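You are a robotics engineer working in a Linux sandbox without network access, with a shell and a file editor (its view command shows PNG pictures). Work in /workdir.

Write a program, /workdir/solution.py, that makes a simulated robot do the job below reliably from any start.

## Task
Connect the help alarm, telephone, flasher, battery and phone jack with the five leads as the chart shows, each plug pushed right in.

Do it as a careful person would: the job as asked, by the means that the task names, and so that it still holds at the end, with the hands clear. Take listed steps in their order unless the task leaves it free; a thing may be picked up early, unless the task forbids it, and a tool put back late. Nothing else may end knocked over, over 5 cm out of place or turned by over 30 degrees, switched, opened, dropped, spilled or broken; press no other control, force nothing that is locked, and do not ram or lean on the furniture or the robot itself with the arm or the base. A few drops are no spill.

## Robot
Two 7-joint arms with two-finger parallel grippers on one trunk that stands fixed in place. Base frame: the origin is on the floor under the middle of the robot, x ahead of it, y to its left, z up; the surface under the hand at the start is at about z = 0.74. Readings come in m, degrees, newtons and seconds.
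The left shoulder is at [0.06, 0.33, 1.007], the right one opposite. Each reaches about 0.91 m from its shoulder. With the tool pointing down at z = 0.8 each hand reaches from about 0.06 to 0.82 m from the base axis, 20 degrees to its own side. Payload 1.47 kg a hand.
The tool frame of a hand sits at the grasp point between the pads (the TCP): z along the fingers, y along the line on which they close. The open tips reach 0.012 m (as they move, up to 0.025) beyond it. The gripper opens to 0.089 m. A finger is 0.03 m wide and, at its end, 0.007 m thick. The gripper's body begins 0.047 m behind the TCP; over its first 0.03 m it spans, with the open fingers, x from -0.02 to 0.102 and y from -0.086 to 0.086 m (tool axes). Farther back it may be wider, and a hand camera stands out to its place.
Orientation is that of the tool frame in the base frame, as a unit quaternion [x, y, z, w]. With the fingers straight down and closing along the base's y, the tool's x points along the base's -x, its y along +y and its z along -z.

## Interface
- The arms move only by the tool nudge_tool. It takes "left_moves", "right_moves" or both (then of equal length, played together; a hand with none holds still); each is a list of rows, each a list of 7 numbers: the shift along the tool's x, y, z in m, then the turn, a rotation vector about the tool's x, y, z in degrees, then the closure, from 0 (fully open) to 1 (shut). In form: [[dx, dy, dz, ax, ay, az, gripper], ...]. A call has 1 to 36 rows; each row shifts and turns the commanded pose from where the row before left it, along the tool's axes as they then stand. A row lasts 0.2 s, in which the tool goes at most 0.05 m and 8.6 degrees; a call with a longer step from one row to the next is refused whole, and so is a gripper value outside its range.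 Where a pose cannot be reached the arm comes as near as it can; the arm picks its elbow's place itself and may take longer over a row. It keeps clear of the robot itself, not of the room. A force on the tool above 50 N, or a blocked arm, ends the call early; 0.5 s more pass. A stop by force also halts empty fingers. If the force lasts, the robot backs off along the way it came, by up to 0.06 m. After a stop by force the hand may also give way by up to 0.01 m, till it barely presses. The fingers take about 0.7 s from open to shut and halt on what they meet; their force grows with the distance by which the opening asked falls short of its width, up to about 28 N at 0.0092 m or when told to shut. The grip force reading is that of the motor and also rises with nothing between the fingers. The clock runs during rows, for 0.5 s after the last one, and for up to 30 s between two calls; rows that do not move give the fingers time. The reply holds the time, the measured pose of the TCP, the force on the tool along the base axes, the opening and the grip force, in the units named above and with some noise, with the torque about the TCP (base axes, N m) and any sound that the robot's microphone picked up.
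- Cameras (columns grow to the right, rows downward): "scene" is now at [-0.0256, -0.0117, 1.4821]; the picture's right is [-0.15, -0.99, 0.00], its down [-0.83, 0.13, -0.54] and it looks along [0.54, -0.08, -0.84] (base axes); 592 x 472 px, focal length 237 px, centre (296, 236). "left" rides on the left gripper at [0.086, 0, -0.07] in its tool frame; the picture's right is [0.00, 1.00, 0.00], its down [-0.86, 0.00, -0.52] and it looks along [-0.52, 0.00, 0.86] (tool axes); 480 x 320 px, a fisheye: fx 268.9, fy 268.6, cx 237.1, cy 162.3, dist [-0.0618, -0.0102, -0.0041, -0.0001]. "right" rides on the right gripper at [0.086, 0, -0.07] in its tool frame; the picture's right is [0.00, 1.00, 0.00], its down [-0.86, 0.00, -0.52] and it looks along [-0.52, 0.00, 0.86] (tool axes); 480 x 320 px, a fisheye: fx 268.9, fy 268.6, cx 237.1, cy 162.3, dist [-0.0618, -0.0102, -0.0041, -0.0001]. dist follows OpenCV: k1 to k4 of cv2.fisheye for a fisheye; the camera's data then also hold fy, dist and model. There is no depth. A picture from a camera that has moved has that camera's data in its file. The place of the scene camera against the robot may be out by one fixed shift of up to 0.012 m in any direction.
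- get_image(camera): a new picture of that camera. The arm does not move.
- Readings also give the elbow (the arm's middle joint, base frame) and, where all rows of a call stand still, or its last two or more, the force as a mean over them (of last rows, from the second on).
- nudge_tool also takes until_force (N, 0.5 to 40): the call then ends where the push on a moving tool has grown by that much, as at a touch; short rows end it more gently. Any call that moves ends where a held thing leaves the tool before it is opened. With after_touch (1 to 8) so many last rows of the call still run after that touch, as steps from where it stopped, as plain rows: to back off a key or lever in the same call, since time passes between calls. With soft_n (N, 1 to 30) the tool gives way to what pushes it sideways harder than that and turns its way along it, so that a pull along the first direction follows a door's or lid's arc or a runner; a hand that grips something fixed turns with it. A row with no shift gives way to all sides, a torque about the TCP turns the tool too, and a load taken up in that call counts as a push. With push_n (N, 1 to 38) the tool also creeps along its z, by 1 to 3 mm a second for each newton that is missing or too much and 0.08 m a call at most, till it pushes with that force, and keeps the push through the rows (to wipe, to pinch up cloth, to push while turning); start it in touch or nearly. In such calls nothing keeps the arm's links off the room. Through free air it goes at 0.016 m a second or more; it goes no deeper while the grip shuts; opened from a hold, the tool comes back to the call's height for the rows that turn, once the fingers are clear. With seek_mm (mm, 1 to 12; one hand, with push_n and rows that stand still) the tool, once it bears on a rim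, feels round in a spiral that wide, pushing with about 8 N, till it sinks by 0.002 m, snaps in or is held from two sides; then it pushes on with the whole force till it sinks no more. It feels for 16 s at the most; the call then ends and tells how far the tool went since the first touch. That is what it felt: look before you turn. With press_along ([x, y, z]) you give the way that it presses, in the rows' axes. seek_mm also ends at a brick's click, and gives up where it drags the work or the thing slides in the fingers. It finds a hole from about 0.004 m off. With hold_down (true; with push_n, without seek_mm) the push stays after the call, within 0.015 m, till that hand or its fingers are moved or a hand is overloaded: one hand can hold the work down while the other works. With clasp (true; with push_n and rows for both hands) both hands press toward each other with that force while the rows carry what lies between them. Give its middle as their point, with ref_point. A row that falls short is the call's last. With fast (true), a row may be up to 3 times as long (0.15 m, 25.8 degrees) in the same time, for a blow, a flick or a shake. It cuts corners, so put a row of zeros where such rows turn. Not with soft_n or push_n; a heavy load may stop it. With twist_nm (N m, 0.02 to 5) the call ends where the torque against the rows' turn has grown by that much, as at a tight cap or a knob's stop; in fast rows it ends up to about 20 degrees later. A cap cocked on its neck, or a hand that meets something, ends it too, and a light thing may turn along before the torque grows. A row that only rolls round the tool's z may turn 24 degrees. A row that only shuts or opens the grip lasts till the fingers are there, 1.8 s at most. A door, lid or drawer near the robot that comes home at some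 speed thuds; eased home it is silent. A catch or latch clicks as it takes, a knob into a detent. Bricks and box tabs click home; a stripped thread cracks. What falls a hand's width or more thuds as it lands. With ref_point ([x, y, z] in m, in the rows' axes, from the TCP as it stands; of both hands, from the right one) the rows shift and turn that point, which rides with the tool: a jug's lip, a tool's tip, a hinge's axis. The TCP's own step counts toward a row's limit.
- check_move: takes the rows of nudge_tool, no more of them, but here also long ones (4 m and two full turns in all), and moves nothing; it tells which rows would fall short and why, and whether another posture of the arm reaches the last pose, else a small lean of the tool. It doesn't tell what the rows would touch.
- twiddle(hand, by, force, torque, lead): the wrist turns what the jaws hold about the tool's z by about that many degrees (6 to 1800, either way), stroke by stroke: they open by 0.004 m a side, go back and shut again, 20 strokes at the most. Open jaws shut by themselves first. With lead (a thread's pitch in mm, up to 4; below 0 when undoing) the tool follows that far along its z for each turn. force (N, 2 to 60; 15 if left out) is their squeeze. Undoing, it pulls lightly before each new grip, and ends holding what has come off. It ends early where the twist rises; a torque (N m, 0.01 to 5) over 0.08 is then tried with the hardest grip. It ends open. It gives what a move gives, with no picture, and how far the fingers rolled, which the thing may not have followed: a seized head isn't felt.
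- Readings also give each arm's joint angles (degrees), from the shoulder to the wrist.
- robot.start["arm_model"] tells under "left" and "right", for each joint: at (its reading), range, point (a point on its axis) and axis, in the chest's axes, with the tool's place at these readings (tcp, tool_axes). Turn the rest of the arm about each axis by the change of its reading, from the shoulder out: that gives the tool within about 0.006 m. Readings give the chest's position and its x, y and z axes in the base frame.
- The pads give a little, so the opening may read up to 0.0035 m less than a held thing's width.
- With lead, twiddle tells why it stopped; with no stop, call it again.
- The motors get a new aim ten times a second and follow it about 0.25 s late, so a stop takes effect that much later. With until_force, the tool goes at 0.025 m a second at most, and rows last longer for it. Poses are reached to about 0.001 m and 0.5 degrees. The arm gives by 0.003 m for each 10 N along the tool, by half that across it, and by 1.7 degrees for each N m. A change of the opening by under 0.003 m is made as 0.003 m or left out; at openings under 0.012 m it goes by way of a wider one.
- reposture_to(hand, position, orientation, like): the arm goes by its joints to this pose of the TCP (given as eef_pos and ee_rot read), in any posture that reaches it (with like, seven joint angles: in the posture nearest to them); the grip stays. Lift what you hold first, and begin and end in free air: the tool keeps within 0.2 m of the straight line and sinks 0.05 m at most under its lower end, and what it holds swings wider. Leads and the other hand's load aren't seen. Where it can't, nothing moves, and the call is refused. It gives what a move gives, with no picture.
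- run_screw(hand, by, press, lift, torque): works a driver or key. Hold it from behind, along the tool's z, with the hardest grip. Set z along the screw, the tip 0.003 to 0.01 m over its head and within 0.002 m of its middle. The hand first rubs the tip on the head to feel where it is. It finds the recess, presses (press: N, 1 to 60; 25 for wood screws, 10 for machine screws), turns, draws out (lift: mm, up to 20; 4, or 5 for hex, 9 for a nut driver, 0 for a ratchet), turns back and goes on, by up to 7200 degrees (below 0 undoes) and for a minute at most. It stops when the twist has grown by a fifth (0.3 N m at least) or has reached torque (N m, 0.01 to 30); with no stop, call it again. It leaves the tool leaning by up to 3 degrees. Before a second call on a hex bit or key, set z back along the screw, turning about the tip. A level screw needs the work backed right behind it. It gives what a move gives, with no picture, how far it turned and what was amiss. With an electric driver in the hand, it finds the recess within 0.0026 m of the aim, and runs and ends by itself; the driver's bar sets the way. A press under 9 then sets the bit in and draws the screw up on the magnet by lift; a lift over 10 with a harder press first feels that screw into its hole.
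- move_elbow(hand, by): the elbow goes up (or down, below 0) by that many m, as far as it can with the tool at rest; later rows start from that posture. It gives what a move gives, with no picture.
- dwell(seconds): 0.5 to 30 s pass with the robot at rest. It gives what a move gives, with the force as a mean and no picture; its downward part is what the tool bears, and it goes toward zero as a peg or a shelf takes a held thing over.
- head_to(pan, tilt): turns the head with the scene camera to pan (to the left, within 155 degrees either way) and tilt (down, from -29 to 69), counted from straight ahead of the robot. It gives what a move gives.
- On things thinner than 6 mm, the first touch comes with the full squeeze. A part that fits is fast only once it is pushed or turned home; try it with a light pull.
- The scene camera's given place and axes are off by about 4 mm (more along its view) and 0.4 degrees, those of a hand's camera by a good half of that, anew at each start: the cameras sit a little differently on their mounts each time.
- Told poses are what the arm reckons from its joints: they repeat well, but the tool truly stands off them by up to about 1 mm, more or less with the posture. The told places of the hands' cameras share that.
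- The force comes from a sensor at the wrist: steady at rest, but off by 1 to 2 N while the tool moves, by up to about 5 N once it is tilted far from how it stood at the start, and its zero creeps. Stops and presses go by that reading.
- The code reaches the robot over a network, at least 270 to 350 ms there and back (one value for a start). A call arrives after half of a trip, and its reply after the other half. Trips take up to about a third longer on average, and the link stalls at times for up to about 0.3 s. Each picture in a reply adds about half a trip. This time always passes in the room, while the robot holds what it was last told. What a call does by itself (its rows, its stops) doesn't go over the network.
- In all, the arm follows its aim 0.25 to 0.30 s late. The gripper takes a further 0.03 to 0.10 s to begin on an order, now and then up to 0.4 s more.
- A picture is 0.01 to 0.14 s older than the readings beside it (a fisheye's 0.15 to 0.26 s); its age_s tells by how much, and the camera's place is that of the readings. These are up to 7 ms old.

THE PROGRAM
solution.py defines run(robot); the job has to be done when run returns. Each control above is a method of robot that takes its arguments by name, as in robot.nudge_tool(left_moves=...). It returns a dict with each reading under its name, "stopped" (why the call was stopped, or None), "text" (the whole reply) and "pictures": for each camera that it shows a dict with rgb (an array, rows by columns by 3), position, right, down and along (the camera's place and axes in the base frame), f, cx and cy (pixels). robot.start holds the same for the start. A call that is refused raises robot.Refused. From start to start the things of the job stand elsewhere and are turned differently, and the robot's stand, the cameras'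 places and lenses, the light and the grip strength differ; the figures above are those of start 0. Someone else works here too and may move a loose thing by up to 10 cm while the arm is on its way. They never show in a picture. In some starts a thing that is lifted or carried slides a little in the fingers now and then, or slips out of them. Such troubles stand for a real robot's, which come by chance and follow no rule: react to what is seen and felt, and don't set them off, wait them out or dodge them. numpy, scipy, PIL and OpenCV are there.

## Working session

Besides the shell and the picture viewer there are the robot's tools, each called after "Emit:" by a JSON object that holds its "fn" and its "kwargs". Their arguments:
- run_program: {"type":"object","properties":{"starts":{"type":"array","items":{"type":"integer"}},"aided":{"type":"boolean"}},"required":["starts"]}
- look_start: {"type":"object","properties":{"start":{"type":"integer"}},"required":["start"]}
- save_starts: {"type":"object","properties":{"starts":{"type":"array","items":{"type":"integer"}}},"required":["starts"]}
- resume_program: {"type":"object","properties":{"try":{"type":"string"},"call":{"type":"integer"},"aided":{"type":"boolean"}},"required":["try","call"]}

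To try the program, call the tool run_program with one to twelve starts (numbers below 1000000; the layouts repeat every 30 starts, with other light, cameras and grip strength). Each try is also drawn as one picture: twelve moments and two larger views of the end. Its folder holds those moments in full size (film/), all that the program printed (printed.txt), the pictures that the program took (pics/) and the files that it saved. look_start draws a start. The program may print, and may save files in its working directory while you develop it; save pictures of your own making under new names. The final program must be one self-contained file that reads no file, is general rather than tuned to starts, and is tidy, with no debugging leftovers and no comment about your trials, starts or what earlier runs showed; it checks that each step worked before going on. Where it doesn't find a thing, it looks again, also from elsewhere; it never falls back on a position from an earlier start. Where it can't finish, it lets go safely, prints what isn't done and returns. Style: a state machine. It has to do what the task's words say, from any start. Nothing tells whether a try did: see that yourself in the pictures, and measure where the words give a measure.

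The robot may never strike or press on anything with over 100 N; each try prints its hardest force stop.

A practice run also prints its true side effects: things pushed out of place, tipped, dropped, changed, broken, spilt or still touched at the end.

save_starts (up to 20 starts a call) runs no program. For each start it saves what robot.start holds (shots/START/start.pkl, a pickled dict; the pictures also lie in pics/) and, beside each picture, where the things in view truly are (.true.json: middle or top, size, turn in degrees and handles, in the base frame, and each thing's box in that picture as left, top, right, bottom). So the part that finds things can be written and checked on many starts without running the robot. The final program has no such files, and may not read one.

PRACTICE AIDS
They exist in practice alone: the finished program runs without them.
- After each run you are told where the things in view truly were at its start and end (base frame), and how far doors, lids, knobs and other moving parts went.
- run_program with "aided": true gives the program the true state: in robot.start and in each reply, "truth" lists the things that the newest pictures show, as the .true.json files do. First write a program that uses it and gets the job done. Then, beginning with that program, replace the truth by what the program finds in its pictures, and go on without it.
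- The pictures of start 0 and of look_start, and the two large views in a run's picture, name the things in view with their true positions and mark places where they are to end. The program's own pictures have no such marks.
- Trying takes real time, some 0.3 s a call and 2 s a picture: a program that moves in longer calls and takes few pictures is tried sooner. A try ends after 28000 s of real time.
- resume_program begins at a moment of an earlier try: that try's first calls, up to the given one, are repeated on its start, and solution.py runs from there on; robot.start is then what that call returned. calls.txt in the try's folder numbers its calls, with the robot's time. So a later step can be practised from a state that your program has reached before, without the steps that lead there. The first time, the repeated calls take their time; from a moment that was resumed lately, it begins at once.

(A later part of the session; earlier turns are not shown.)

```bash
cd /workdir; cat src/a_head.py src/c_arm.py
```

```text
"""Wire up the help station: five leads, ten plugs, each pushed right into its socket.

All poses are in the robot's base frame, in metres; angles are in degrees. A flat pose is
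(x, y, yaw), where yaw is the way in which a plug points or is pushed into a device's face.
"""
from collections import Counter, namedtuple
from contextlib import suppress
from copy import copy
from dataclasses import dataclass
from enum import Enum, auto
from functools import lru_cache
from itertools import islice, product

import cv2
import numpy as np
from scipy.spatial.transform import Rotation

# --------------------------------------------------------------------------- the things

TABLE = 0.740
PLUG_AXIS = 0.0065      # height of a lying plug's axis over the table
SOCKET_AXIS = 0.036     # height of every socket over the table
BODY = 0.026            # length of a plug's body
BOOT = 0.023            # from a plug's middle back to where its cord begins
CORD = 0.41             # length of a lead's cord

Kind = namedtuple("Kind", "width nose hole keyed")
FLAT = Kind(width=0.015, nose=0.0125, hole=(0.013, 0.009), keyed=True)
PIN = Kind(width=0.013, nose=0.014, hole=(0.004, 0.004), keyed=False)
BARREL = Kind(width=0.013, nose=0.010, hole=(0.006, 0.006), keyed=False)

FIXED = np.inf

# Friction is the push (N) that a device takes before it slides.
# Lettering is given by its width, foot and head; a mark on a device's top by its shade, its
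# stretch forward and to the left of the face's middle, and its height. Holds are bare places
# on the top (forward, left), away from all controls, where a hand may hold the device down.
Socket = namedtuple("Socket", "side kind label")
Device = namedtuple("Device", "shade width depth height peak foot friction title labels mark sockets holds",
                    defaults=[()])
DEVICES = {
    "help alarm": Device(
        "pale", 0.216, 0.13, 0.081, 0.089, 0.005, 6.0, (0.081, 0.068, 0.0765), (0.0505, 0.059),
        ("red", (0.046, 0.084), (-0.060, -0.024), 0.089),
        {"LINE": Socket(0.078, FLAT, 0.025), "PHONE": Socket(0.026, FLAT, 0.038),
         "BELL": Socket(-0.026, PIN, 0.029), "POWER": Socket(-0.078, BARREL, 0.038)},
        [(0.102, -0.084), (0.098, 0.004), (0.095, 0.045), (0.095, 0.084)]),
    "battery": Device(
        "charcoal", 0.114, 0.16, 0.087, 0.087, 0.006, 19.0, (0.057, 0.0725, 0.082), (0.051, 0.059),
        ("pale", (0.060, 0.098), (-0.034, 0.034), 0.087),
        {"12 V": Socket(0.028, BARREL, 0.022), "5 V": Socket(-0.028, BARREL, 0.016)},
        [(0.105, -0.020), (0.105, 0.020), (0.055, 0.046)]),
    "flasher": Device(
        "pale", 0.116, 0.09, 0.080, 0.145, 0.002, FIXED, (0.054, 0.066, 0.0745), (0.049, 0.057),
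        ("orange", (0.030, 0.060), (-0.015, 0.015), 0.112),
        {"BELL": Socket(0.028, PIN, 0.029), "POWER": Socket(-0.028, BARREL, 0.038)}),
    "telephone": Device(
        "pale", 0.146, 0.15, 0.081, 0.109, 0.0055, 7.5, (0.074, 0.0665, 0.075), (0.0505, 0.059),
        ("keys", (0.045, 0.105), (-0.050, 0.006), 0.085),
        {"LINE": Socket(0.0, FLAT, 0.025)},
        [(0.139, -0.025), (0.014, -0.040), (0.014, -0.052)]),
    "phone jack": Device(
        "pale", 0.057, 0.05, 0.080, 0.080, 0.0025, FIXED, (0.049, 0.068, 0.0735), (0.049, 0.0575),
        ("wood", (0.062, 0.075), (-0.020, 0.020), 0.080),
        {"LINE": Socket(0.0, FLAT, 0.025)}),
}

# The chart: the two sockets (its ends) that each lead joins.
CHART = {
    "grey": (("phone jack", "LINE"), ("help alarm", "LINE")),
    "blue": (("help alarm", "PHONE"), ("telephone", "LINE")),
    "yellow": (("help alarm", "BELL"), ("flasher", "BELL")),
    "red": (("battery", "12 V"), ("help alarm", "POWER")),
    "black": (("battery", "5 V"), ("flasher", "POWER")),
}

# Shades are told by brightness, warmth and greenness against the table's wood (log ratios).
# Each rule names one of these, a value that is not yet the shade and one that plainly is.
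BRIGHT, WARM, GREEN = range(3)
SHADES = {
    "red": [(GREEN, -0.17, -0.42), (WARM, -0.60, -0.30)],
    "yellow": [(GREEN, 0.13, 0.37)],
    "blue": [(WARM, -0.75, -1.20)],
    "grey": [(WARM, -0.25, -0.55), (WARM, -1.25, -0.95), (BRIGHT, -0.15, 0.20)],
    "black": [(WARM, -0.15, -0.45), (WARM, -1.20, -0.90), (BRIGHT, 0.00, -0.30)],
    "orange": [(WARM, 0.25, 0.55), (GREEN, -0.25, -0.10), (GREEN, 0.35, 0.20)],
    "pale": [(WARM, -0.12, -0.28), (BRIGHT, -0.45, -0.10)],
    "charcoal": [(BRIGHT, -0.45, -0.80)],
    "sooty": [(BRIGHT, -0.15, -0.60), (WARM, -1.00, -0.70), (GREEN, -0.30, -0.15)],
}
# Warmth and greenness of each lead's plugs, for telling how much of a pixel a plug covers.
TINTS = {"red": (0.50, -0.54), "yellow": (0.64, 0.42), "blue": (-1.55, -0.12),
         "grey": (-0.66, -0.07), "black": (-0.56, -0.08)}
# Seen from close behind, a plug's tint seems to lie so far ahead of its body.
SEEMS_AHEAD = {"red": 0.0, "yellow": -0.0018, "blue": -0.0007, "grey": -0.0008, "black": 0.003}

UP = np.array([0.0, 0.0, 1.0])


def kind_of(colour):
    device, label = CHART[colour][0]
    return DEVICES[device].sockets[label].kind


def socket_of(end):
    return DEVICES[end[0]].sockets[end[1]]


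def far_end(colour, end):
    return CHART[colour][1 - CHART[colour].index(end)]


def ahead(yaw):
    return np.array([np.cos(np.radians(yaw)), np.sin(np.radians(yaw)), 0.0])


def leftward(yaw):
    return ahead(yaw + 90)


def wrap(angle):
    return (angle + 180) % 360 - 180


def place(poses, points):
    """Base coordinates of points (forward, left, height over the table) of things at flat poses."""
    poses, points = np.asarray(poses, float)[..., None, :], np.atleast_2d(points)
    cos, sin = np.cos(np.radians(poses[..., 2])), np.sin(np.radians(poses[..., 2]))
    x = poses[..., 0] + cos * points[:, 0] - sin * points[:, 1]
    y = poses[..., 1] + sin * points[:, 0] + cos * points[:, 1]
    return np.stack([x, y, np.broadcast_to(TABLE + points[:, 2], x.shape)], -1)


def spot(pose, forward=0.0, left=0.0, height=0.0):
    return place(pose, (forward, left, height))[0]


def around(pose, moves):
    """The flat poses that are so far forward, to the left and turned from one."""
    return np.column_stack([place(pose, moves)[:, :2], pose[2] + moves[:, 2]])


def local(pose, points):
    """Forward and left coordinates of points as seen from a flat pose."""
    offset = np.asarray(points)[..., :2] - np.asarray(pose)[:2]
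    return offset @ np.array([ahead(pose[2])[:2], leftward(pose[2])[:2]]).T


def lattice(*axes):
    return np.stack(np.meshgrid(*axes, indexing="ij"), -1).reshape(-1, len(axes)).astype(float)


def span(low, high, step):
    return np.linspace(low, high, max(2, int(round(abs(high - low) / step)) + 1))


def ramp(values, low, high):
    return np.clip((values - low) / (high - low), 0, 1)


# --------------------------------------------------------------------------- the arms

Pose = namedtuple("Pose", "position axes")

FULL_OPENING = 0.089
ENTRY = 0.97            # height of the TCP at which an arm may change its posture
OVER = 0.92             # height of the TCP at which a hand passes over everything on the table
MOST_STRAIN = 0.030     # how far a pressing hand may lag behind its aim
LOWEST_WRIST = 0.93
LOWEST_ELBOW = 1.02
ELBOW_IN = 0.125        # an elbow stays this far from the middle
ELBOW_OUT = 0.62        # and this near to it
ELBOW_LEFT = 0.51       # nor does it go further left of the row's middle; there is a wall
HAND_OUT = {1: (0.46, 0.40, 0.33), -1: (0.60, 0.50, 0.40)}      # how far aside of that middle a hand may wait
JOINT_ROOM = np.array([10, 10, 10, 5, 10, 10, 13])      # degrees kept from each joint's limits
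ELBOW, WRIST = 3, 5     # among the joints
ELBOW_UP_JOINTS = np.radians([0, -15, 0, 135, 0, 45, 0])

# The middles of the gripper's body, the camera and the wrist in the tool frame; those of two arms stay so far apart.
CORE = np.vstack([lattice([0], [-0.02, 0.02], [-0.07, -0.10]), (0.07, 0, -0.085),
                  lattice([0], [0], span(-0.25, -0.10, 0.015))])
CORES_APART = 0.086
FOREARMS_APART = 0.176


class Setback(Exception):
    """A step did not work out; the job goes on from a fresh look at the table."""


def tool_pose(position, yaw, pitch):
    """Fingers down and tipped forward by the pitch, with the camera behind them looking ahead."""
    axes = Rotation.from_euler("ZY", [yaw, 180 - pitch], degrees=True).as_matrix()
    return Pose(np.array(position, float), axes)


def shifted(pose, shift):
    return Pose(pose.position + shift, pose.axes)


def turned(pose, centre, spin):
    turn = Rotation.from_rotvec(spin, degrees=True).as_matrix()
    return Pose(centre + turn @ (pose.position - centre), turn @ pose.axes)


def at_height(pose, height):
    return shifted(pose, UP * (height - pose.position[2]))


def trace(poses, shift, turn):
    """The poses after the first along straight stretches, at most a shift and a turn apart."""
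    steps = []
    for start, end in zip(poses, poses[1:]):
        way = end.position - start.position
        spin = Rotation.from_matrix(end.axes @ start.axes.T).as_rotvec()
        count = int(np.ceil(max(np.linalg.norm(way) / shift, np.degrees(np.linalg.norm(spin)) / turn, 1e-6)))
        steps += [Pose(start.position + way * part, Rotation.from_rotvec(spin * part).as_matrix() @ start.axes)
                  for part in np.arange(1, count + 1) / count]
    return steps


def hand_core(pose):
    return pose.position + CORE @ pose.axes.T


def keep_apart(first, second, least=CORES_APART):
    return np.linalg.norm(first[:, None] - second, axis=2).min() > least


def arms_pass(first, second):
    """Whether two arms stay clear of each other, given the points that their forearms and hands pass."""
    return keep_apart(first[0], second[0], FOREARMS_APART) and keep_apart(np.vstack(first), np.vstack(second))


class Chain:
    """An arm's kinematics, for many postures at once (rows of joint angles in radians)."""

    def __init__(self, model, chest, side):
        self.zero, self.limits = np.radians(model["at"]), np.radians(model["range"])
        self.points, self.tcp = np.array(model["point"]) + chest, np.array(model["tcp"]) + chest
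        self.axes = np.array(model["axis"]) / np.linalg.norm(model["axis"], axis=1, keepdims=True)
        self.tool, self.side = np.array(model["tool_axes"]).T, side
        self.row = np.array([0.0, -0.11, 0.0])      # until the row is found, the wall is taken to be near

    def forward(self, joints):
        """The tool's position and axes, the Jacobian and the places of the joints."""
        turn, shift = np.tile(np.eye(3), (len(joints), 1, 1)), np.zeros((len(joints), 3))
        points, axes = [], []
        for point, axis, angles in zip(self.points, self.axes, (joints - self.zero).T):
            points.append(turn @ point + shift)
            axes.append(turn @ axis)
            turn = turn @ Rotation.from_rotvec(angles[:, None] * axis).as_matrix()
            shift = points[-1] - turn @ point
        position = turn @ self.tcp + shift
        jacobian = np.stack([np.hstack([np.cross(a, position - p), a]) for a, p in zip(axes, points)], -1)
        return position, turn @ self.tool, jacobian, points

    def solve(self, joints, pose, rounds=2):
        """The nearest postures that reach a pose, as the arm itself would come to them."""
        for _ in range(rounds):
            position, axes, jacobian, _ = self.forward(joints)
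            spin = Rotation.from_matrix(pose.axes @ axes.transpose(0, 2, 1)).as_rotvec()
            error = np.hstack([pose.position - position, spin])[..., None]
            across = jacobian.transpose(0, 2, 1)
            change = (across @ np.linalg.solve(jacobian @ across + 2e-5 * np.eye(6), error))[..., 0]
            joints = joints + change / np.maximum(1, np.abs(change).max(1, keepdims=True) / 0.4)
        return joints

    def postures(self, pose):
        """Postures that reach a pose, in order from the elbow swung one way to the other."""
        reach = pose.position - self.points[0]
        joints = ELBOW_UP_JOINTS[None] - np.arctan2(reach[1], reach[0]) * np.eye(7)[0]
        position, axes, _, _ = self.forward(joints)
        joints[0, 6] -= Rotation.from_matrix(axes[0].T @ pose.axes).as_rotvec()[2]
        for step in trace([Pose(position[0], self.forward(joints)[1][0]), pose], 0.06, 15):
            joints = self.solve(joints, step)
        found, joints, way = [joints[0]], np.repeat(joints, 2, 0), np.outer([1, -1], np.eye(7)[0])
        for _ in range(20):
            free = np.linalg.svd(self.forward(joints)[2])[2][:, -1]
            way = free * np.sign((free * way).sum(1, keepdims=True))
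            joints = self.solve(joints + 0.16 * way, pose)
            found = [joints[0], *found, joints[1]]
        return np.array(found)

    def follow(self, joints, route):
        """The joint angles passed on a route from each posture, and whether the arm can go that way."""
        passed, able = [], np.ones(len(joints), bool)
        for pose in [route[0]] + trace(route, 0.04, 12):
            joints = self.solve(joints, pose)
            position, _, _, points = self.forward(joints)
            elbow, out = points[ELBOW], self.side * points[ELBOW][:, 1]
            able &= (np.linalg.norm(position - pose.position, axis=1) < 0.001) \
                & (elbow[:, 2] > LOWEST_ELBOW) & (points[WRIST][:, 2] > LOWEST_WRIST) \
                & (ELBOW_IN < out) & (out < ELBOW_OUT) & (local(self.row, elbow)[:, 1] < ELBOW_LEFT)
            passed.append(joints)
        return np.array(passed), able

    def swept(self, joints, route):
        """Points that the middle of the forearm passes on a route from a posture, and those of the hand."""
        position, axes, _, points = self.forward(self.follow(joints[None], route)[0][:, 0])
        return np.vstack(np.linspace(points[ELBOW], points[WRIST], 16)), \
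            np.vstack([hand_core(pose) for pose in map(Pose, position, axes)])

    def room(self, passed):
        """How many degrees each joint keeps from its limits."""
        return np.degrees(np.minimum(passed - self.limits[:, 0], self.limits[:, 1] - passed).min(0))

    def plan(self, route):
        """The posture in which to begin a route so that no joint nears a limit, and its cost."""
        passed, able = self.follow(self.postures(route[-1]), route[::-1])
        able[1:-1] &= able[:-2] & able[2:]
        passed[..., 6] -= 2 * np.pi * np.round((passed[..., 6].min(0) + passed[..., 6].max(0)) / (4 * np.pi))
        room = self.room(passed)
        cost = 3 * (ramp(room, 30, 0) ** 2).sum(1) + np.abs(np.linspace(-1, 1, len(able)))
        cost[~able | (room < JOINT_ROOM).any(1)] = np.inf
        return passed[-1, cost.argmin()], cost.min()


class Rig:
    """The robot, with the newest readings that it gave and whether it has heard a plug snap in."""

    def __init__(self, robot):
        self.robot, self.readings, self.snapped = robot, robot.start, False
        self.left, self.right = Arm(self, "left"), Arm(self, "right")
        self.arms = (self.left, self.right)

    def call(self, control, **arguments):
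        try:
            reply = getattr(self.robot, control)(**arguments)
        except self.robot.Refused as refusal:
            raise Setback(f"{control} was refused: {refusal}") from refusal
        if "left_eef_pos" in reply:
            self.readings = reply
        self.snapped |= "snap" in str(reply.get("heard", ""))
        return reply

    def play(self, rows, **options):
        """Run rows for one or both arms, in as many calls as they take, or until one is stopped."""
        length = max(len(own) for own in rows.values())
        rows = {arm: own + [arm.still()] * (length - len(own)) for arm, own in rows.items()}
        for first in range(0, length, 36):
            reply = self.call("nudge_tool", **options,
                              **{f"{arm.name}_moves": own[first:first + 36] for arm, own in rows.items()})
            if reply["stopped"]:
                break
        return reply

    def in_turn(self):
        """The arms in the order in which they can go back to their own sides."""
        return sorted(self.arms, key=lambda arm: arm.side * arm.pose.position[1])

    def other(self, arm):
        return self.right if arm is self.left else self.left


class Arm:
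    """One arm with its gripper and camera."""

    def __init__(self, rig, name):
        self.rig, self.name, self.side = rig, name, 1 if name == "left" else -1
        self.chain = Chain(rig.readings["arm_model"][name], np.array(rig.readings["chest position"]), self.side)
        self.closure, self.strain = 0.0, np.zeros(3)
        self.mount, self.mount_score = CAMERA_PLACE, 0.0

    def reading(self, key):
        return np.array(self.rig.readings[f"{self.name}_{key}"], float)

    @property
    def pose(self):
        return Pose(self.reading("eef_pos"), Rotation.from_quat(self.reading("ee_rot")).as_matrix())

    @property
    def joints(self):
        return np.radians(self.reading("joint angles"))

    @property
    def opening(self):
        return float(self.reading("width"))

    @property
    def force(self):
        return self.reading("mean force" if f"{self.name}_mean force" in self.rig.readings else "contact_force")

    @property
    def torque(self):
        return self.reading("wrist_torque")

    def still(self):
        return [0.0] * 6 + [self.closure]

    def rows(self, waypoints, step=0.04):
        poses = [self.pose] + trace([self.pose, *waypoints], step, 8)
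        return [[*map(float, a.axes.T @ (b.position - a.position)),
                 *map(float, Rotation.from_matrix(a.axes.T @ b.axes).as_rotvec(degrees=True)), self.closure]
                for a, b in zip(poses, poses[1:])]

    def move(self, *waypoints, step=0.04, **options):
        """Go through the waypoints and come to rest, or stop early on the way."""
        return self.rig.play({self: self.rows(waypoints, step) + [self.still()] * 2}, **options)

    def go(self, *waypoints, step=0.04, **options):
        """Like move, but the last waypoint has to be reached."""
        reply = self.move(*waypoints, step=step, **options)
        self.confirm(waypoints[-1], reply)

    def confirm(self, pose, reply):
        askew = Rotation.from_matrix(self.pose.axes.T @ pose.axes).magnitude()
        if reply["stopped"] or np.linalg.norm(self.pose.position - pose.position) > 0.006 or askew > 0.05:
            raise Setback(f"the {self.name} hand did not get where it was sent ({reply['stopped']})")

    def nudge(self, shift, step=0.04, **options):
        return self.move(shifted(self.pose, shift), step=step, **options)

    def press(self, shift, step=0.004):
        """Shift the hand's aim against something; says whether the arm has strength to spare."""
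        before = self.pose.position
        stopped = self.nudge(shift, step=step)["stopped"]
        self.strain = np.zeros(3) if stopped else self.strain + shift - (self.pose.position - before)
        return not stopped and np.linalg.norm(self.strain) < MOST_STRAIN

    def relax(self):
        if self.strain.any():
            self.nudge(-self.strain, step=0.008)
            self.strain = np.zeros(3)

    def give(self, force):
        """Roughly how far the hand yields to a force; it does so most by a swing about the shoulder."""
        out = (self.pose.position - self.chain.points[0]) * (1, 1, 0)
        soft = 0.57 * out / np.linalg.norm(out) + 0.82 * UP
        return 0.00025 * force + 0.0008 * soft * (soft @ force)

    def aim_fingers(self, opening):
        """Ask for an opening; the fingers go there during the next move."""
        self.closure = float(np.clip(1 - opening / FULL_OPENING, 0, 1))

    def set_fingers(self, opening):
        self.aim_fingers(opening)
        self.rig.play({self: [self.still()] * 3})

    def can_follow(self, route):
        """Whether the arm can go along a route from its present posture."""
        passed, able = self.chain.follow(self.joints[None], [self.pose, *route])
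        return able[0] and (self.chain.room(passed) > JOINT_ROOM - 3).all()

    def rise(self, **options):
        """Go up clear of the table, and towards the shoulder if the arm is stretched; says if nothing stopped it."""
        if self.pose.position[2] > ENTRY - 0.015:
            return True
        reach = (self.pose.position - self.chain.points[0]) * (1, 1, 0)
        back = reach * min(0, 0.62 / np.linalg.norm(reach) - 1)
        return not self.move(at_height(self.pose, max(self.pose.position[2], OVER - 0.03)),
                             at_height(shifted(self.pose, back), ENTRY), **options)["stopped"]

    def enter(self, pose, joints):
        """Rise, then take up a pose in a planned posture."""
        self.rise()
        reply = self.rig.call("reposture_to", hand=self.name, position=pose.position.tolist(),
                              orientation=Rotation.from_matrix(pose.axes).as_quat().tolist(),
                              like=np.degrees(joints).tolist())
        self.confirm(pose, reply)

    def retire(self):
        """Go back in front of the arm's own shoulder, if there is a way."""
        pose = tool_pose((0.38, self.side * 0.27, ENTRY + 0.06), 0, 0)
        with suppress(Setback):
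            self.enter(pose, self.chain.plan([pose])[0])

    def look(self, calibrate=False):
        picture = self.rig.call("get_image", camera=self.name)["pictures"][self.name]
        if calibrate and self.opening > FULL_OPENING - 0.001:
            mount, score = camera_mount(picture)
            if score > self.mount_score:
                self.mount, self.mount_score = mount, score
        return View(picture, self.pose.position, self.mount, self.opening)
```

```bash
cd /workdir; sed -n 1,420p src/e_job.py
```

```text
# --------------------------------------------------------------------------- the job

PLAIN_FACE = 2.9        # scores from which a face, a plug, its outline and a socket's hole count as found
PLAIN_PLUG = 0.62
PLAIN_OUTLINE = 0.72
PLAIN_HOLE = 0.45
GUARD = 4.0             # N at which a move near the things is stopped
HOLD_FORCE = 23.0       # N with which a device is held down
TRIES = 12              # setbacks and detours after which a plug is given up

# Where the hands look from: forward and to the side of the row's middle, and the height.
VIEWPOINTS = [(-0.17, 0.19, 0.26), (-0.22, 0.29, 0.26), (-0.12, 0.13, 0.24), (-0.27, 0.16, 0.28)]
# Where the nose is tried (left, up) after it has met the socket's rim so many times.
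SEARCH = np.array([(0, 0), (0, 1.5), (0, -1.5), (1.5, 0), (-1.5, 0)]) / 1000
# How wide a flat plug is to the fingers when it is tipped by so many degrees.
ON_EDGE = (0.0162, 0.0185, 0.0195, 0.0205), (8, 22, 37, 40)


class State(Enum):
    SURVEY = auto()     # find the devices and the loose plugs, and check the seated ones
    CHOOSE = auto()     # the next plug, its hand and its way
    HOVER = auto()      # look at the plug from close by
    DETOUR = auto()     # it is hemmed in; plan to draw it out first
    LAND = auto()       # bring the open fingers down round it
    PICK = auto()
    ROLL = auto()       # a flat plug stands on edge; take it with the hand tipped
    CARRY = auto()
    LAY = auto()        # put the plug down at a better place
    ALIGN = auto()      # sight the socket through the fingers
    HOLD = auto()       # the other hand holds the device down
    PUSH = auto()       # one short step into the socket
    BACK_OFF = auto()   # the nose has missed the hole
    REGRIP = auto()     # the plug is stuck part of the way in
    SEAT = auto()       # it has snapped in; push it against its stop
    RELEASE = auto()
    RECOVER = auto()    # after a setback: put down what is held and clear the hands
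    FINISH = auto()


@dataclass
class Task:
    """One plug's move: into the socket at one end of its lead, or first to a resting place."""
    colour: str
    end: tuple
    plug: np.ndarray
    seat: np.ndarray
    rest: np.ndarray
    hold: np.ndarray                # the pose that the grip refers to; on a bent cord it is not the plug's
    grip: Grip
    arm: Arm
    joints: np.ndarray
    cost: float
    landing: Grip = None            # how the fingers come down
    held: bool = False
    raised: float = 0.0             # how much higher than planned the hand took the plug
    mouth: Pose = None              # the hand's pose with the nose at the socket's mouth
    zero: np.ndarray = None         # the force reading before the nose touches
    touch: float = np.inf           # how deep the nose was when it was first felt
    peak: float = 0.0               # the hardest push before the snap
    misses: int = 0
    regrips: int = 0
    helped: bool = False

    @property
    def kind(self):
        return kind_of(self.colour)

    @property
    def device(self):
        return DEVICES[self.end[0]]

    @property
    def loose(self):
        return Loose(self.colour, self.end, self.plug, self.seat)


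class Job:
    def __init__(self, robot):
        self.rig = Rig(robot)
        self.row = np.array([0.63, 0.0, 0.0])       # the middle of the devices' fronts; straight ahead at first
        self.faces, self.plugs, self.views = {}, {}, []
        self.pushed = set()                         # the sockets into which a plug has been pushed
        self.home = set()                           # those in which it is still seen
        self.doubtful = set()                       # those in which it was not heard to snap in
        self.tipped = {}                            # the angles by which their plugs are taken to stand on edge
        self.tries = Counter()                      # for each socket, and for each hand and grip used for it
        self.fillers = self.rig.arms                # the arms that may fill the socket in question
        self.laid = None                            # the socket whose plug was last laid ready
        self.task = self.helper = None

    def run(self):
        state = State.SURVEY
        while state is not None:
            try:
                state = getattr(self, state.name.lower())()
            except Setback as setback:
                print(f"{state.name}: {setback}")
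                self.count_try()
                hopeless = state is State.RECOVER or self.tries[None] >= TRIES / 2
                state = None if state is State.FINISH else State.FINISH if hopeless else State.RECOVER
        self.report()

    def count_try(self):
        task = self.task
        used = {task.arm, task.grip, task.landing} if task else ()
        self.tries.update([task and task.end] + [(task.end, means) for means in used])

    def open_ends(self, colour):
        return [end for end in CHART[colour] if end not in self.home]

    def ends_to_do(self, colour):
        return [end for end in self.open_ends(colour) if self.tries[end] < TRIES]

    def taken(self, name):
        return [label for device, label in self.home if device == name]

    def hanging(self, colour):
        """The other leads whose cords hang from sockets."""
        return [other for other in CHART if other != colour and len(self.open_ends(other)) < 2]

    def seat_at(self, end):
        face = self.faces[end[0]]
        return np.array([*spot(face, -BODY / 2, socket_of(end).side)[:2], face[2]])

    # ---- SURVEY

    def survey(self):
        self.task, self.views, lost = None, [], list(DEVICES)
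        for viewpoint in VIEWPOINTS:
            fronts, overhead = self.look_round(*viewpoint)
            self.views += fronts + overhead
            for name in DEVICES:
                if name in lost and self.locate_device(name, fronts):
                    lost.remove(name)
                for view in fronts if name not in lost else []:
                    view.hide(device_box(name, self.faces[name]))
            if not lost:
                self.row = self.rig.left.chain.row = self.rig.right.chain.row = row_of(self.faces)
                self.locate_plugs()
                seen = [len(self.plugs[c]) == len(self.open_ends(c)) for c in CHART if self.ends_to_do(c)]
                if all(seen) or (any(seen) and viewpoint != VIEWPOINTS[0]):
                    break
        if lost:
            raise Setback(f"the {lost[0]} was not found")
        self.tries[None] = 0
        return State.CHOOSE

    def look_round(self, forward, side, height):
        """Both hands look at the devices' fronts and then straight down at the table."""
        poses = {}
        for arm in self.rig.in_turn():
            own = [tool_pose(spot(self.row, forward, arm.side * side, height), self.row[2], pitch) for pitch in (20, 0)]
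            arm.rise()
            arm.aim_fingers(FULL_OPENING)
            if not (arm.can_follow(own) and np.linalg.norm(arm.pose.position - own[0].position) < 0.05):
                joints, cost = arm.chain.plan(own)
                if np.isinf(cost):
                    continue
                arm.enter(own[0], joints)
            poses[arm] = own
        views = [], []
        for turn in range(2 if poses else 0):
            self.rig.play({arm: arm.rows([own[turn]]) + [arm.still()] * 3 for arm, own in poses.items()})
            views[turn].extend(arm.look(calibrate=not self.home and turn == 0) for arm in poses)
        return views

    def locate_device(self, name, views):
        """Fit a device where it last stood, or else search for it; says whether its place is known."""
        def best(finds):
            return max(finds, key=lambda find: find[1], default=(None, 0))

        taken, known = self.taken(name), name in self.faces
        face, score = best(rated_face(view, name, self.faces[name], taken) for view in views if known)
        note("face", name, face, score)
        if score < PLAIN_FACE and known and DEVICES[name].friction == FIXED:
            return True
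        if score < PLAIN_FACE:
            found = best(find_face(view, name, taken) for view in views)
            note("face", name, *found)
            if found[1] >= PLAIN_FACE:
                face, score = found
            elif score < 0.85 * PLAIN_FACE:
                return False
        self.faces[name] = face
        return True

    def mask(self, view):
        """A view with the devices and the plugs in them left out."""
        view = copy(view)
        view.seen = view.seen.copy()
        for name, face in self.faces.items():
            view.hide(device_box(name, face, 0.002))
        for end in self.home:
            view.hide(box(self.seat_at(end), [-BOOT, BODY / 2], [-0.009, 0.009], [0.028, 0.044]))
        return view

    def locate_plugs(self):
        self.home = {end for end in self.pushed if filled(self.views, self.faces[end[0]], socket_of(end)) > 0.3}
        note("gone" if self.home != self.pushed else "face", self.pushed - self.home)
        finds = [(pose, score, colour) for view in map(self.mask, self.views) for colour in CHART
                 if self.open_ends(colour) for pose, score in spot_plugs(view, colour, self.hanging(colour))]
        finds = [find for find in apart(finds) if find[1] >= PLAIN_PLUG]
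        note("plugs", finds)
        self.plugs = {colour: [pose for pose, _, own in finds if own == colour][:len(self.open_ends(colour))]
                      for colour in CHART}

    # ---- CHOOSE, DETOUR

    def choose(self):
        lying = self.in_order()
        for loose in lying:
            self.task = self.plan_clearing(loose, [other for other in lying if other is not loose]) \
                or self.plan_plugging(loose)
            if self.task:
                return State.HOVER
            print(f"CHOOSE: no way is seen for the {loose.colour} plug")
        self.task = next(filter(None, map(self.plan_shifting, lying)), None)
        if self.task:
            return State.HOVER
        to_do = [end for colour in CHART for end in self.ends_to_do(colour)]
        self.tries.update(2 * to_do)
        return State.SURVEY if to_do else State.FINISH

    def detour(self):
        loose = self.task.loose
        task = self.plan_relay(loose, self.light_holds(loose), self.resting_places(loose))
        if not task:
            raise Setback(f"the {loose.colour} plug cannot be drawn out")
        self.task = task
        return State.HOVER

    def plan_plugging(self, loose):
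        """A move that takes a plug to its socket, or else to a place from which that can be done."""
        firm = self.firm_holds(loose)
        for arms in self.arms_for(loose.end):
            self.fillers = arms
            task = self.plan_move(loose, None, firm) \
                or self.plan_relay(loose, firm + self.light_holds(loose), self.resting_places(loose))
            if task:
                return task
        return None

    def plan_shifting(self, loose):
        """Any move that lays a plug elsewhere, where a way may then be found for it."""
        rests = self.resting_places(loose)[self.tries[loose.end]::7]
        return next(filter(None, (self.plan_move(loose, rest, self.firm_holds(loose)) for rest in rests)), None)

    def plan_clearing(self, loose, others):
        """A move that first takes away a plug which this one, once seated, would shut in."""
        mate, self.fillers = self.mate_of(loose), self.rig.arms
        for other in others:
            if shadow(loose.seat, other.plug) > 0.5 and self.tries[other.end] < 2:
                moved = [other._replace(plug=rest) for rest in self.resting_places(other)]
                rests = [one.plug for one, harm in zip(moved, hindrance(loose, mate, moved, self.row)) if harm < 0.9]
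                note("clearing", loose.end, other.end, len(moved), len(rests))
                return self.plan_relay(other, self.firm_holds(other), rests)
        return None

    def loose_plugs(self, colour):
        """A lead's left plug belongs in its left socket, so that the cord gets no loop."""
        def leftness(pose):
            return local(self.row, pose)[1]

        plugs = sorted(self.plugs[colour], key=leftness)
        first = leftness(plugs[0]) if len(plugs) == 1 else -1.0
        ends = sorted(self.open_ends(colour), key=lambda end: abs(leftness(self.seat_at(end)) - first))
        return [Loose(colour, end, plug, self.seat_at(end)) for plug, end in zip(plugs, ends)]

    def mate_of(self, loose):
        """The pose of the plug at the other end of a lead."""
        far = far_end(loose.colour, loose.end)
        return next((other.plug for other in self.loose_plugs(loose.colour) if other.end == far), self.seat_at(far))

    def in_order(self):
        """The loose plugs, first the one that hinders the others least; troublesome ones wait."""
        lying = [loose for colour in CHART for loose in self.loose_plugs(colour) if self.tries[loose.end] < TRIES]
        far_seats = [self.seat_at(far_end(loose.colour, loose.end)) for loose in lying]
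        costs = [harm + 0.1 * np.linalg.norm(loose.plug[:2] - loose.seat[:2]) + 3 * (self.tries[loose.end] // 6)
                 + len(self.open_ends(loose.colour)) - len(self.plugs[loose.colour]) - (loose.end == self.laid)
                 for loose, harm in zip(lying, hindrances(lying, far_seats, self.row))]
        note("order", [(lying[k].colour, lying[k].end[0][:3], costs[k]) for k in np.argsort(costs)])
        return [lying[k] for k in np.argsort(costs)]

    def firm_holds(self, loose):
        return [(loose.plug, grip) for grip in sorted(FIRM_GRIPS, key=lambda grip: self.tries[loose.end, grip] // 3)]

    def light_holds(self, loose):
        """The holds on a plug's boot and cord, from the nearest of the views that show most of them."""
        views = sorted(self.views, key=lambda view: np.linalg.norm(view.position - spot(loose.plug)))
        return max((light_holds(view, loose.colour, loose.plug) for view in views), key=len)

    def ways_to_hold(self, helper, end):
        """The routes, each with its first posture, by which a hand can hold down the device of a socket."""
        for route in press_routes(self.faces[end[0]], DEVICES[end[0]], socket_of(end), helper.side):
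            joints, cost = helper.chain.plan(route)
            if np.isfinite(cost):
                yield route, joints

    def arms_for(self, end):
        """The arms that may fill a socket: first the one that leaves the other a way to hold the device."""
        helped = [arm for arm in self.rig.arms if any(self.ways_to_hold(self.rig.other(arm), end))]
        return [helped, self.rig.arms] if len(helped) == 1 and self.tries[end] < 8 else [self.rig.arms]

    def is_clear(self, hold, grip):
        """Whether the hand comes down clear of the devices and of the plugs that stick out of them."""
        fingers = spot(hold, BODY / 2 - SET_BACK + grip.along - FINGER_HALF)
        return clear_of_devices([grasp_pose(hold, grip)], self.faces, margin=0.003) and all(
            (np.abs(local(self.seat_at(end), fingers) + (0.012, 0)) > (0.042, 0.034)).any() for end in self.home)

    def goal_pose(self, end, rest, grip, gap=STAND_OFF):
        return socket_pose(self.faces[end[0]], socket_of(end), grip, gap) if rest is None else grasp_pose(rest, grip)

    def whole_route(self, loose, rest, hold, grip):
        """The hand's way down to a plug, on to its goal and up again, if it keeps off the devices."""
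        if not self.is_clear(hold, grip):
            return None
        start = grasp_pose(hold, grip)
        way = carry_route(start, self.goal_pose(loose.end, rest, grip), self.faces, nose_reach(loose.colour, grip))
        end = self.goal_pose(loose.end, rest, grip, -0.01)
        tipping = edge_grasp(hold, grip, self.tipped[loose.end]) if rest is None and loose.end in self.tipped else ()
        return way and [start, *tipping, *way, end, at_height(end, OVER - 0.03)]

    def plan_move(self, loose, rest, holds):
        """The easiest way to take a plug to its socket or to a resting place, if there is one."""
        arms = self.fillers if rest is None else self.rig.arms
        for hold in holds:
            route = self.whole_route(loose, rest, *hold)
            if route:
                side = local(self.row, (route[0].position + route[-1].position) / 2)[1]
                route.insert(0, at_height(route[0], ENTRY))
                task = min((Task(*loose, rest, *hold, arm, *arm.chain.plan(route)) for arm in arms),
                           key=lambda task: task.cost - 4 * task.arm.side * side + self.tries[task.end, task.arm] // 3)
                if np.isfinite(task.cost):
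                    return task
        return None

    def resting_places(self, loose):
        """Places within a lead's reach: first bare ones near the plug and its socket, not across its mate."""
        moves = lattice(span(-0.18, -0.06, 0.015), span(-0.20, 0.20, 0.02), [-28, 0, 28])
        rests, mate = around(loose.seat, moves), self.mate_of(loose)
        bare = bareness(self.views, rests)
        way = np.sign(local(self.seat_at(far_end(loose.colour, loose.end)), loose.seat)[1])
        across = way * (local(self.row, rests)[:, 1] - local(self.row, mate)[1]) < 0.03
        cost = np.linalg.norm(rests[:, :2] - loose.plug[:2], axis=1) + 1.3 * np.hypot(moves[:, 0], moves[:, 1]) \
            + 0.002 * (np.abs(moves[:, 2]) + np.abs(spring_back(rests, mate))) + 8 * np.maximum(0.99 - bare, 0) \
            + 0.3 * across
        usable = (bare > 0.85) & (np.abs(local(self.row, rests)) < (0.21, 0.42)).all(1) \
            & (np.linalg.norm(rests[:, :2] - mate[:2], axis=1) < 0.27)
        return rests[usable][np.argsort(cost[usable])]

    def plan_relay(self, loose, holds, rests):
        """A move to a bare place from which the plug can be taken to its socket in one go."""
        def leads_on(plug, grips):
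            return self.plan_move(loose, None, [(plug, grip) for grip in grips])

        holds = [hold for hold in holds if self.is_clear(*hold)
                 and any(np.isfinite(arm.chain.plan([grasp_pose(*hold)])[1]) for arm in self.rig.arms)]
        rests = rests[self.tries[loose.end]:] if holds else []
        for springiness, rest in product((1, 0), [*rests[:30], *rests[30::5]]):
            turn = springiness * spring_back(rest, self.mate_of(loose))
            if leads_on(rest + (0, 0, turn), FIRM_GRIPS[:1]) \
                    and all(leads_on(rest + (0, 0, turn + error), FIRM_GRIPS) for error in (-8, 8)):
                task = self.plan_move(loose, rest, holds)
                if task:
                    return task
        return None

    # ---- HOVER, LAND, PICK, ROLL, CARRY, LAY

    def make_room(self, arm, points):
        """Take the other hand aside if it is near any of the points."""
        other = self.rig.other(arm)
        needed = max(other.side * local(self.row, point)[1] for point in points) + 0.25
        if other.side * local(self.row, other.pose.position)[1] < needed - 0.01:
            for side, forward in lattice(np.minimum(needed, HAND_OUT[other.side]), [-0.17, -0.12, -0.22, -0.05]):
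                pose = tool_pose(spot(self.row, forward, other.side * side, 0.28), self.row[2], 0)
                joints, cost = other.chain.plan([pose])
                if np.isfinite(cost):
                    other.enter(pose, joints)
                    return

    def hover(self):
        task, arm = self.task, self.task.arm
        grasp = grasp_pose(task.hold, task.grip)
        self.make_room(arm, [grasp.position, self.goal_pose(task.end, task.rest, task.grip).position])
        arm.enter(at_height(grasp, ENTRY), task.joints)
        arm.aim_fingers(LOOK_OPENING)
        arm.go(at_height(grasp, OVER - 0.02))
        for _ in range(3):
            arm.go(shifted(grasp_pose(task.hold, task.grip), LOOK_RISE * UP), until_force=GUARD)
            view = self.mask(arm.look())
            change = self.find_again(view) - task.plug
            task.plug += change
            note("hover", change)
            if np.linalg.norm(change[:2]) < 0.008 and abs(wrap(change[2])) < 10:
                break
        self.views.append(view)
        view.hide(box(task.plug, [BODY / 2, 0.030], [-0.008, 0.008], [0.001, 0.012]))
        if task.grip in FIRM_GRIPS:
            return State.LAND if self.choose_landing(view) else State.DETOUR
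        self.choose_light_hold(view)
        return State.LAND

    def find_again(self, view):
        """The plug's pose in a close view, if it still lies where it was seen."""
        task, hanging = self.task, self.hanging(self.task.colour)
        for pose, score in spot_plugs(view, task.colour, hanging):
            if score >= PLAIN_PLUG - 0.1 and np.linalg.norm(pose[:2] - task.plug[:2]) < 0.025 \
                    and abs(wrap(pose[2] - task.plug[2])) < 30:
                return pose
        pose = fit_outline(view.without(hanging), task.colour, task.plug)
        note("hover share", colour_share(view, task.colour, pose))
        if colour_share(view, task.colour, pose) < 0.5:
            raise Setback(f"the {task.colour} plug is no longer where it was seen")
        return pose

    def choose_landing(self, view):
        """Settle on the barest place for the fingers to come down; says whether there is one."""
```

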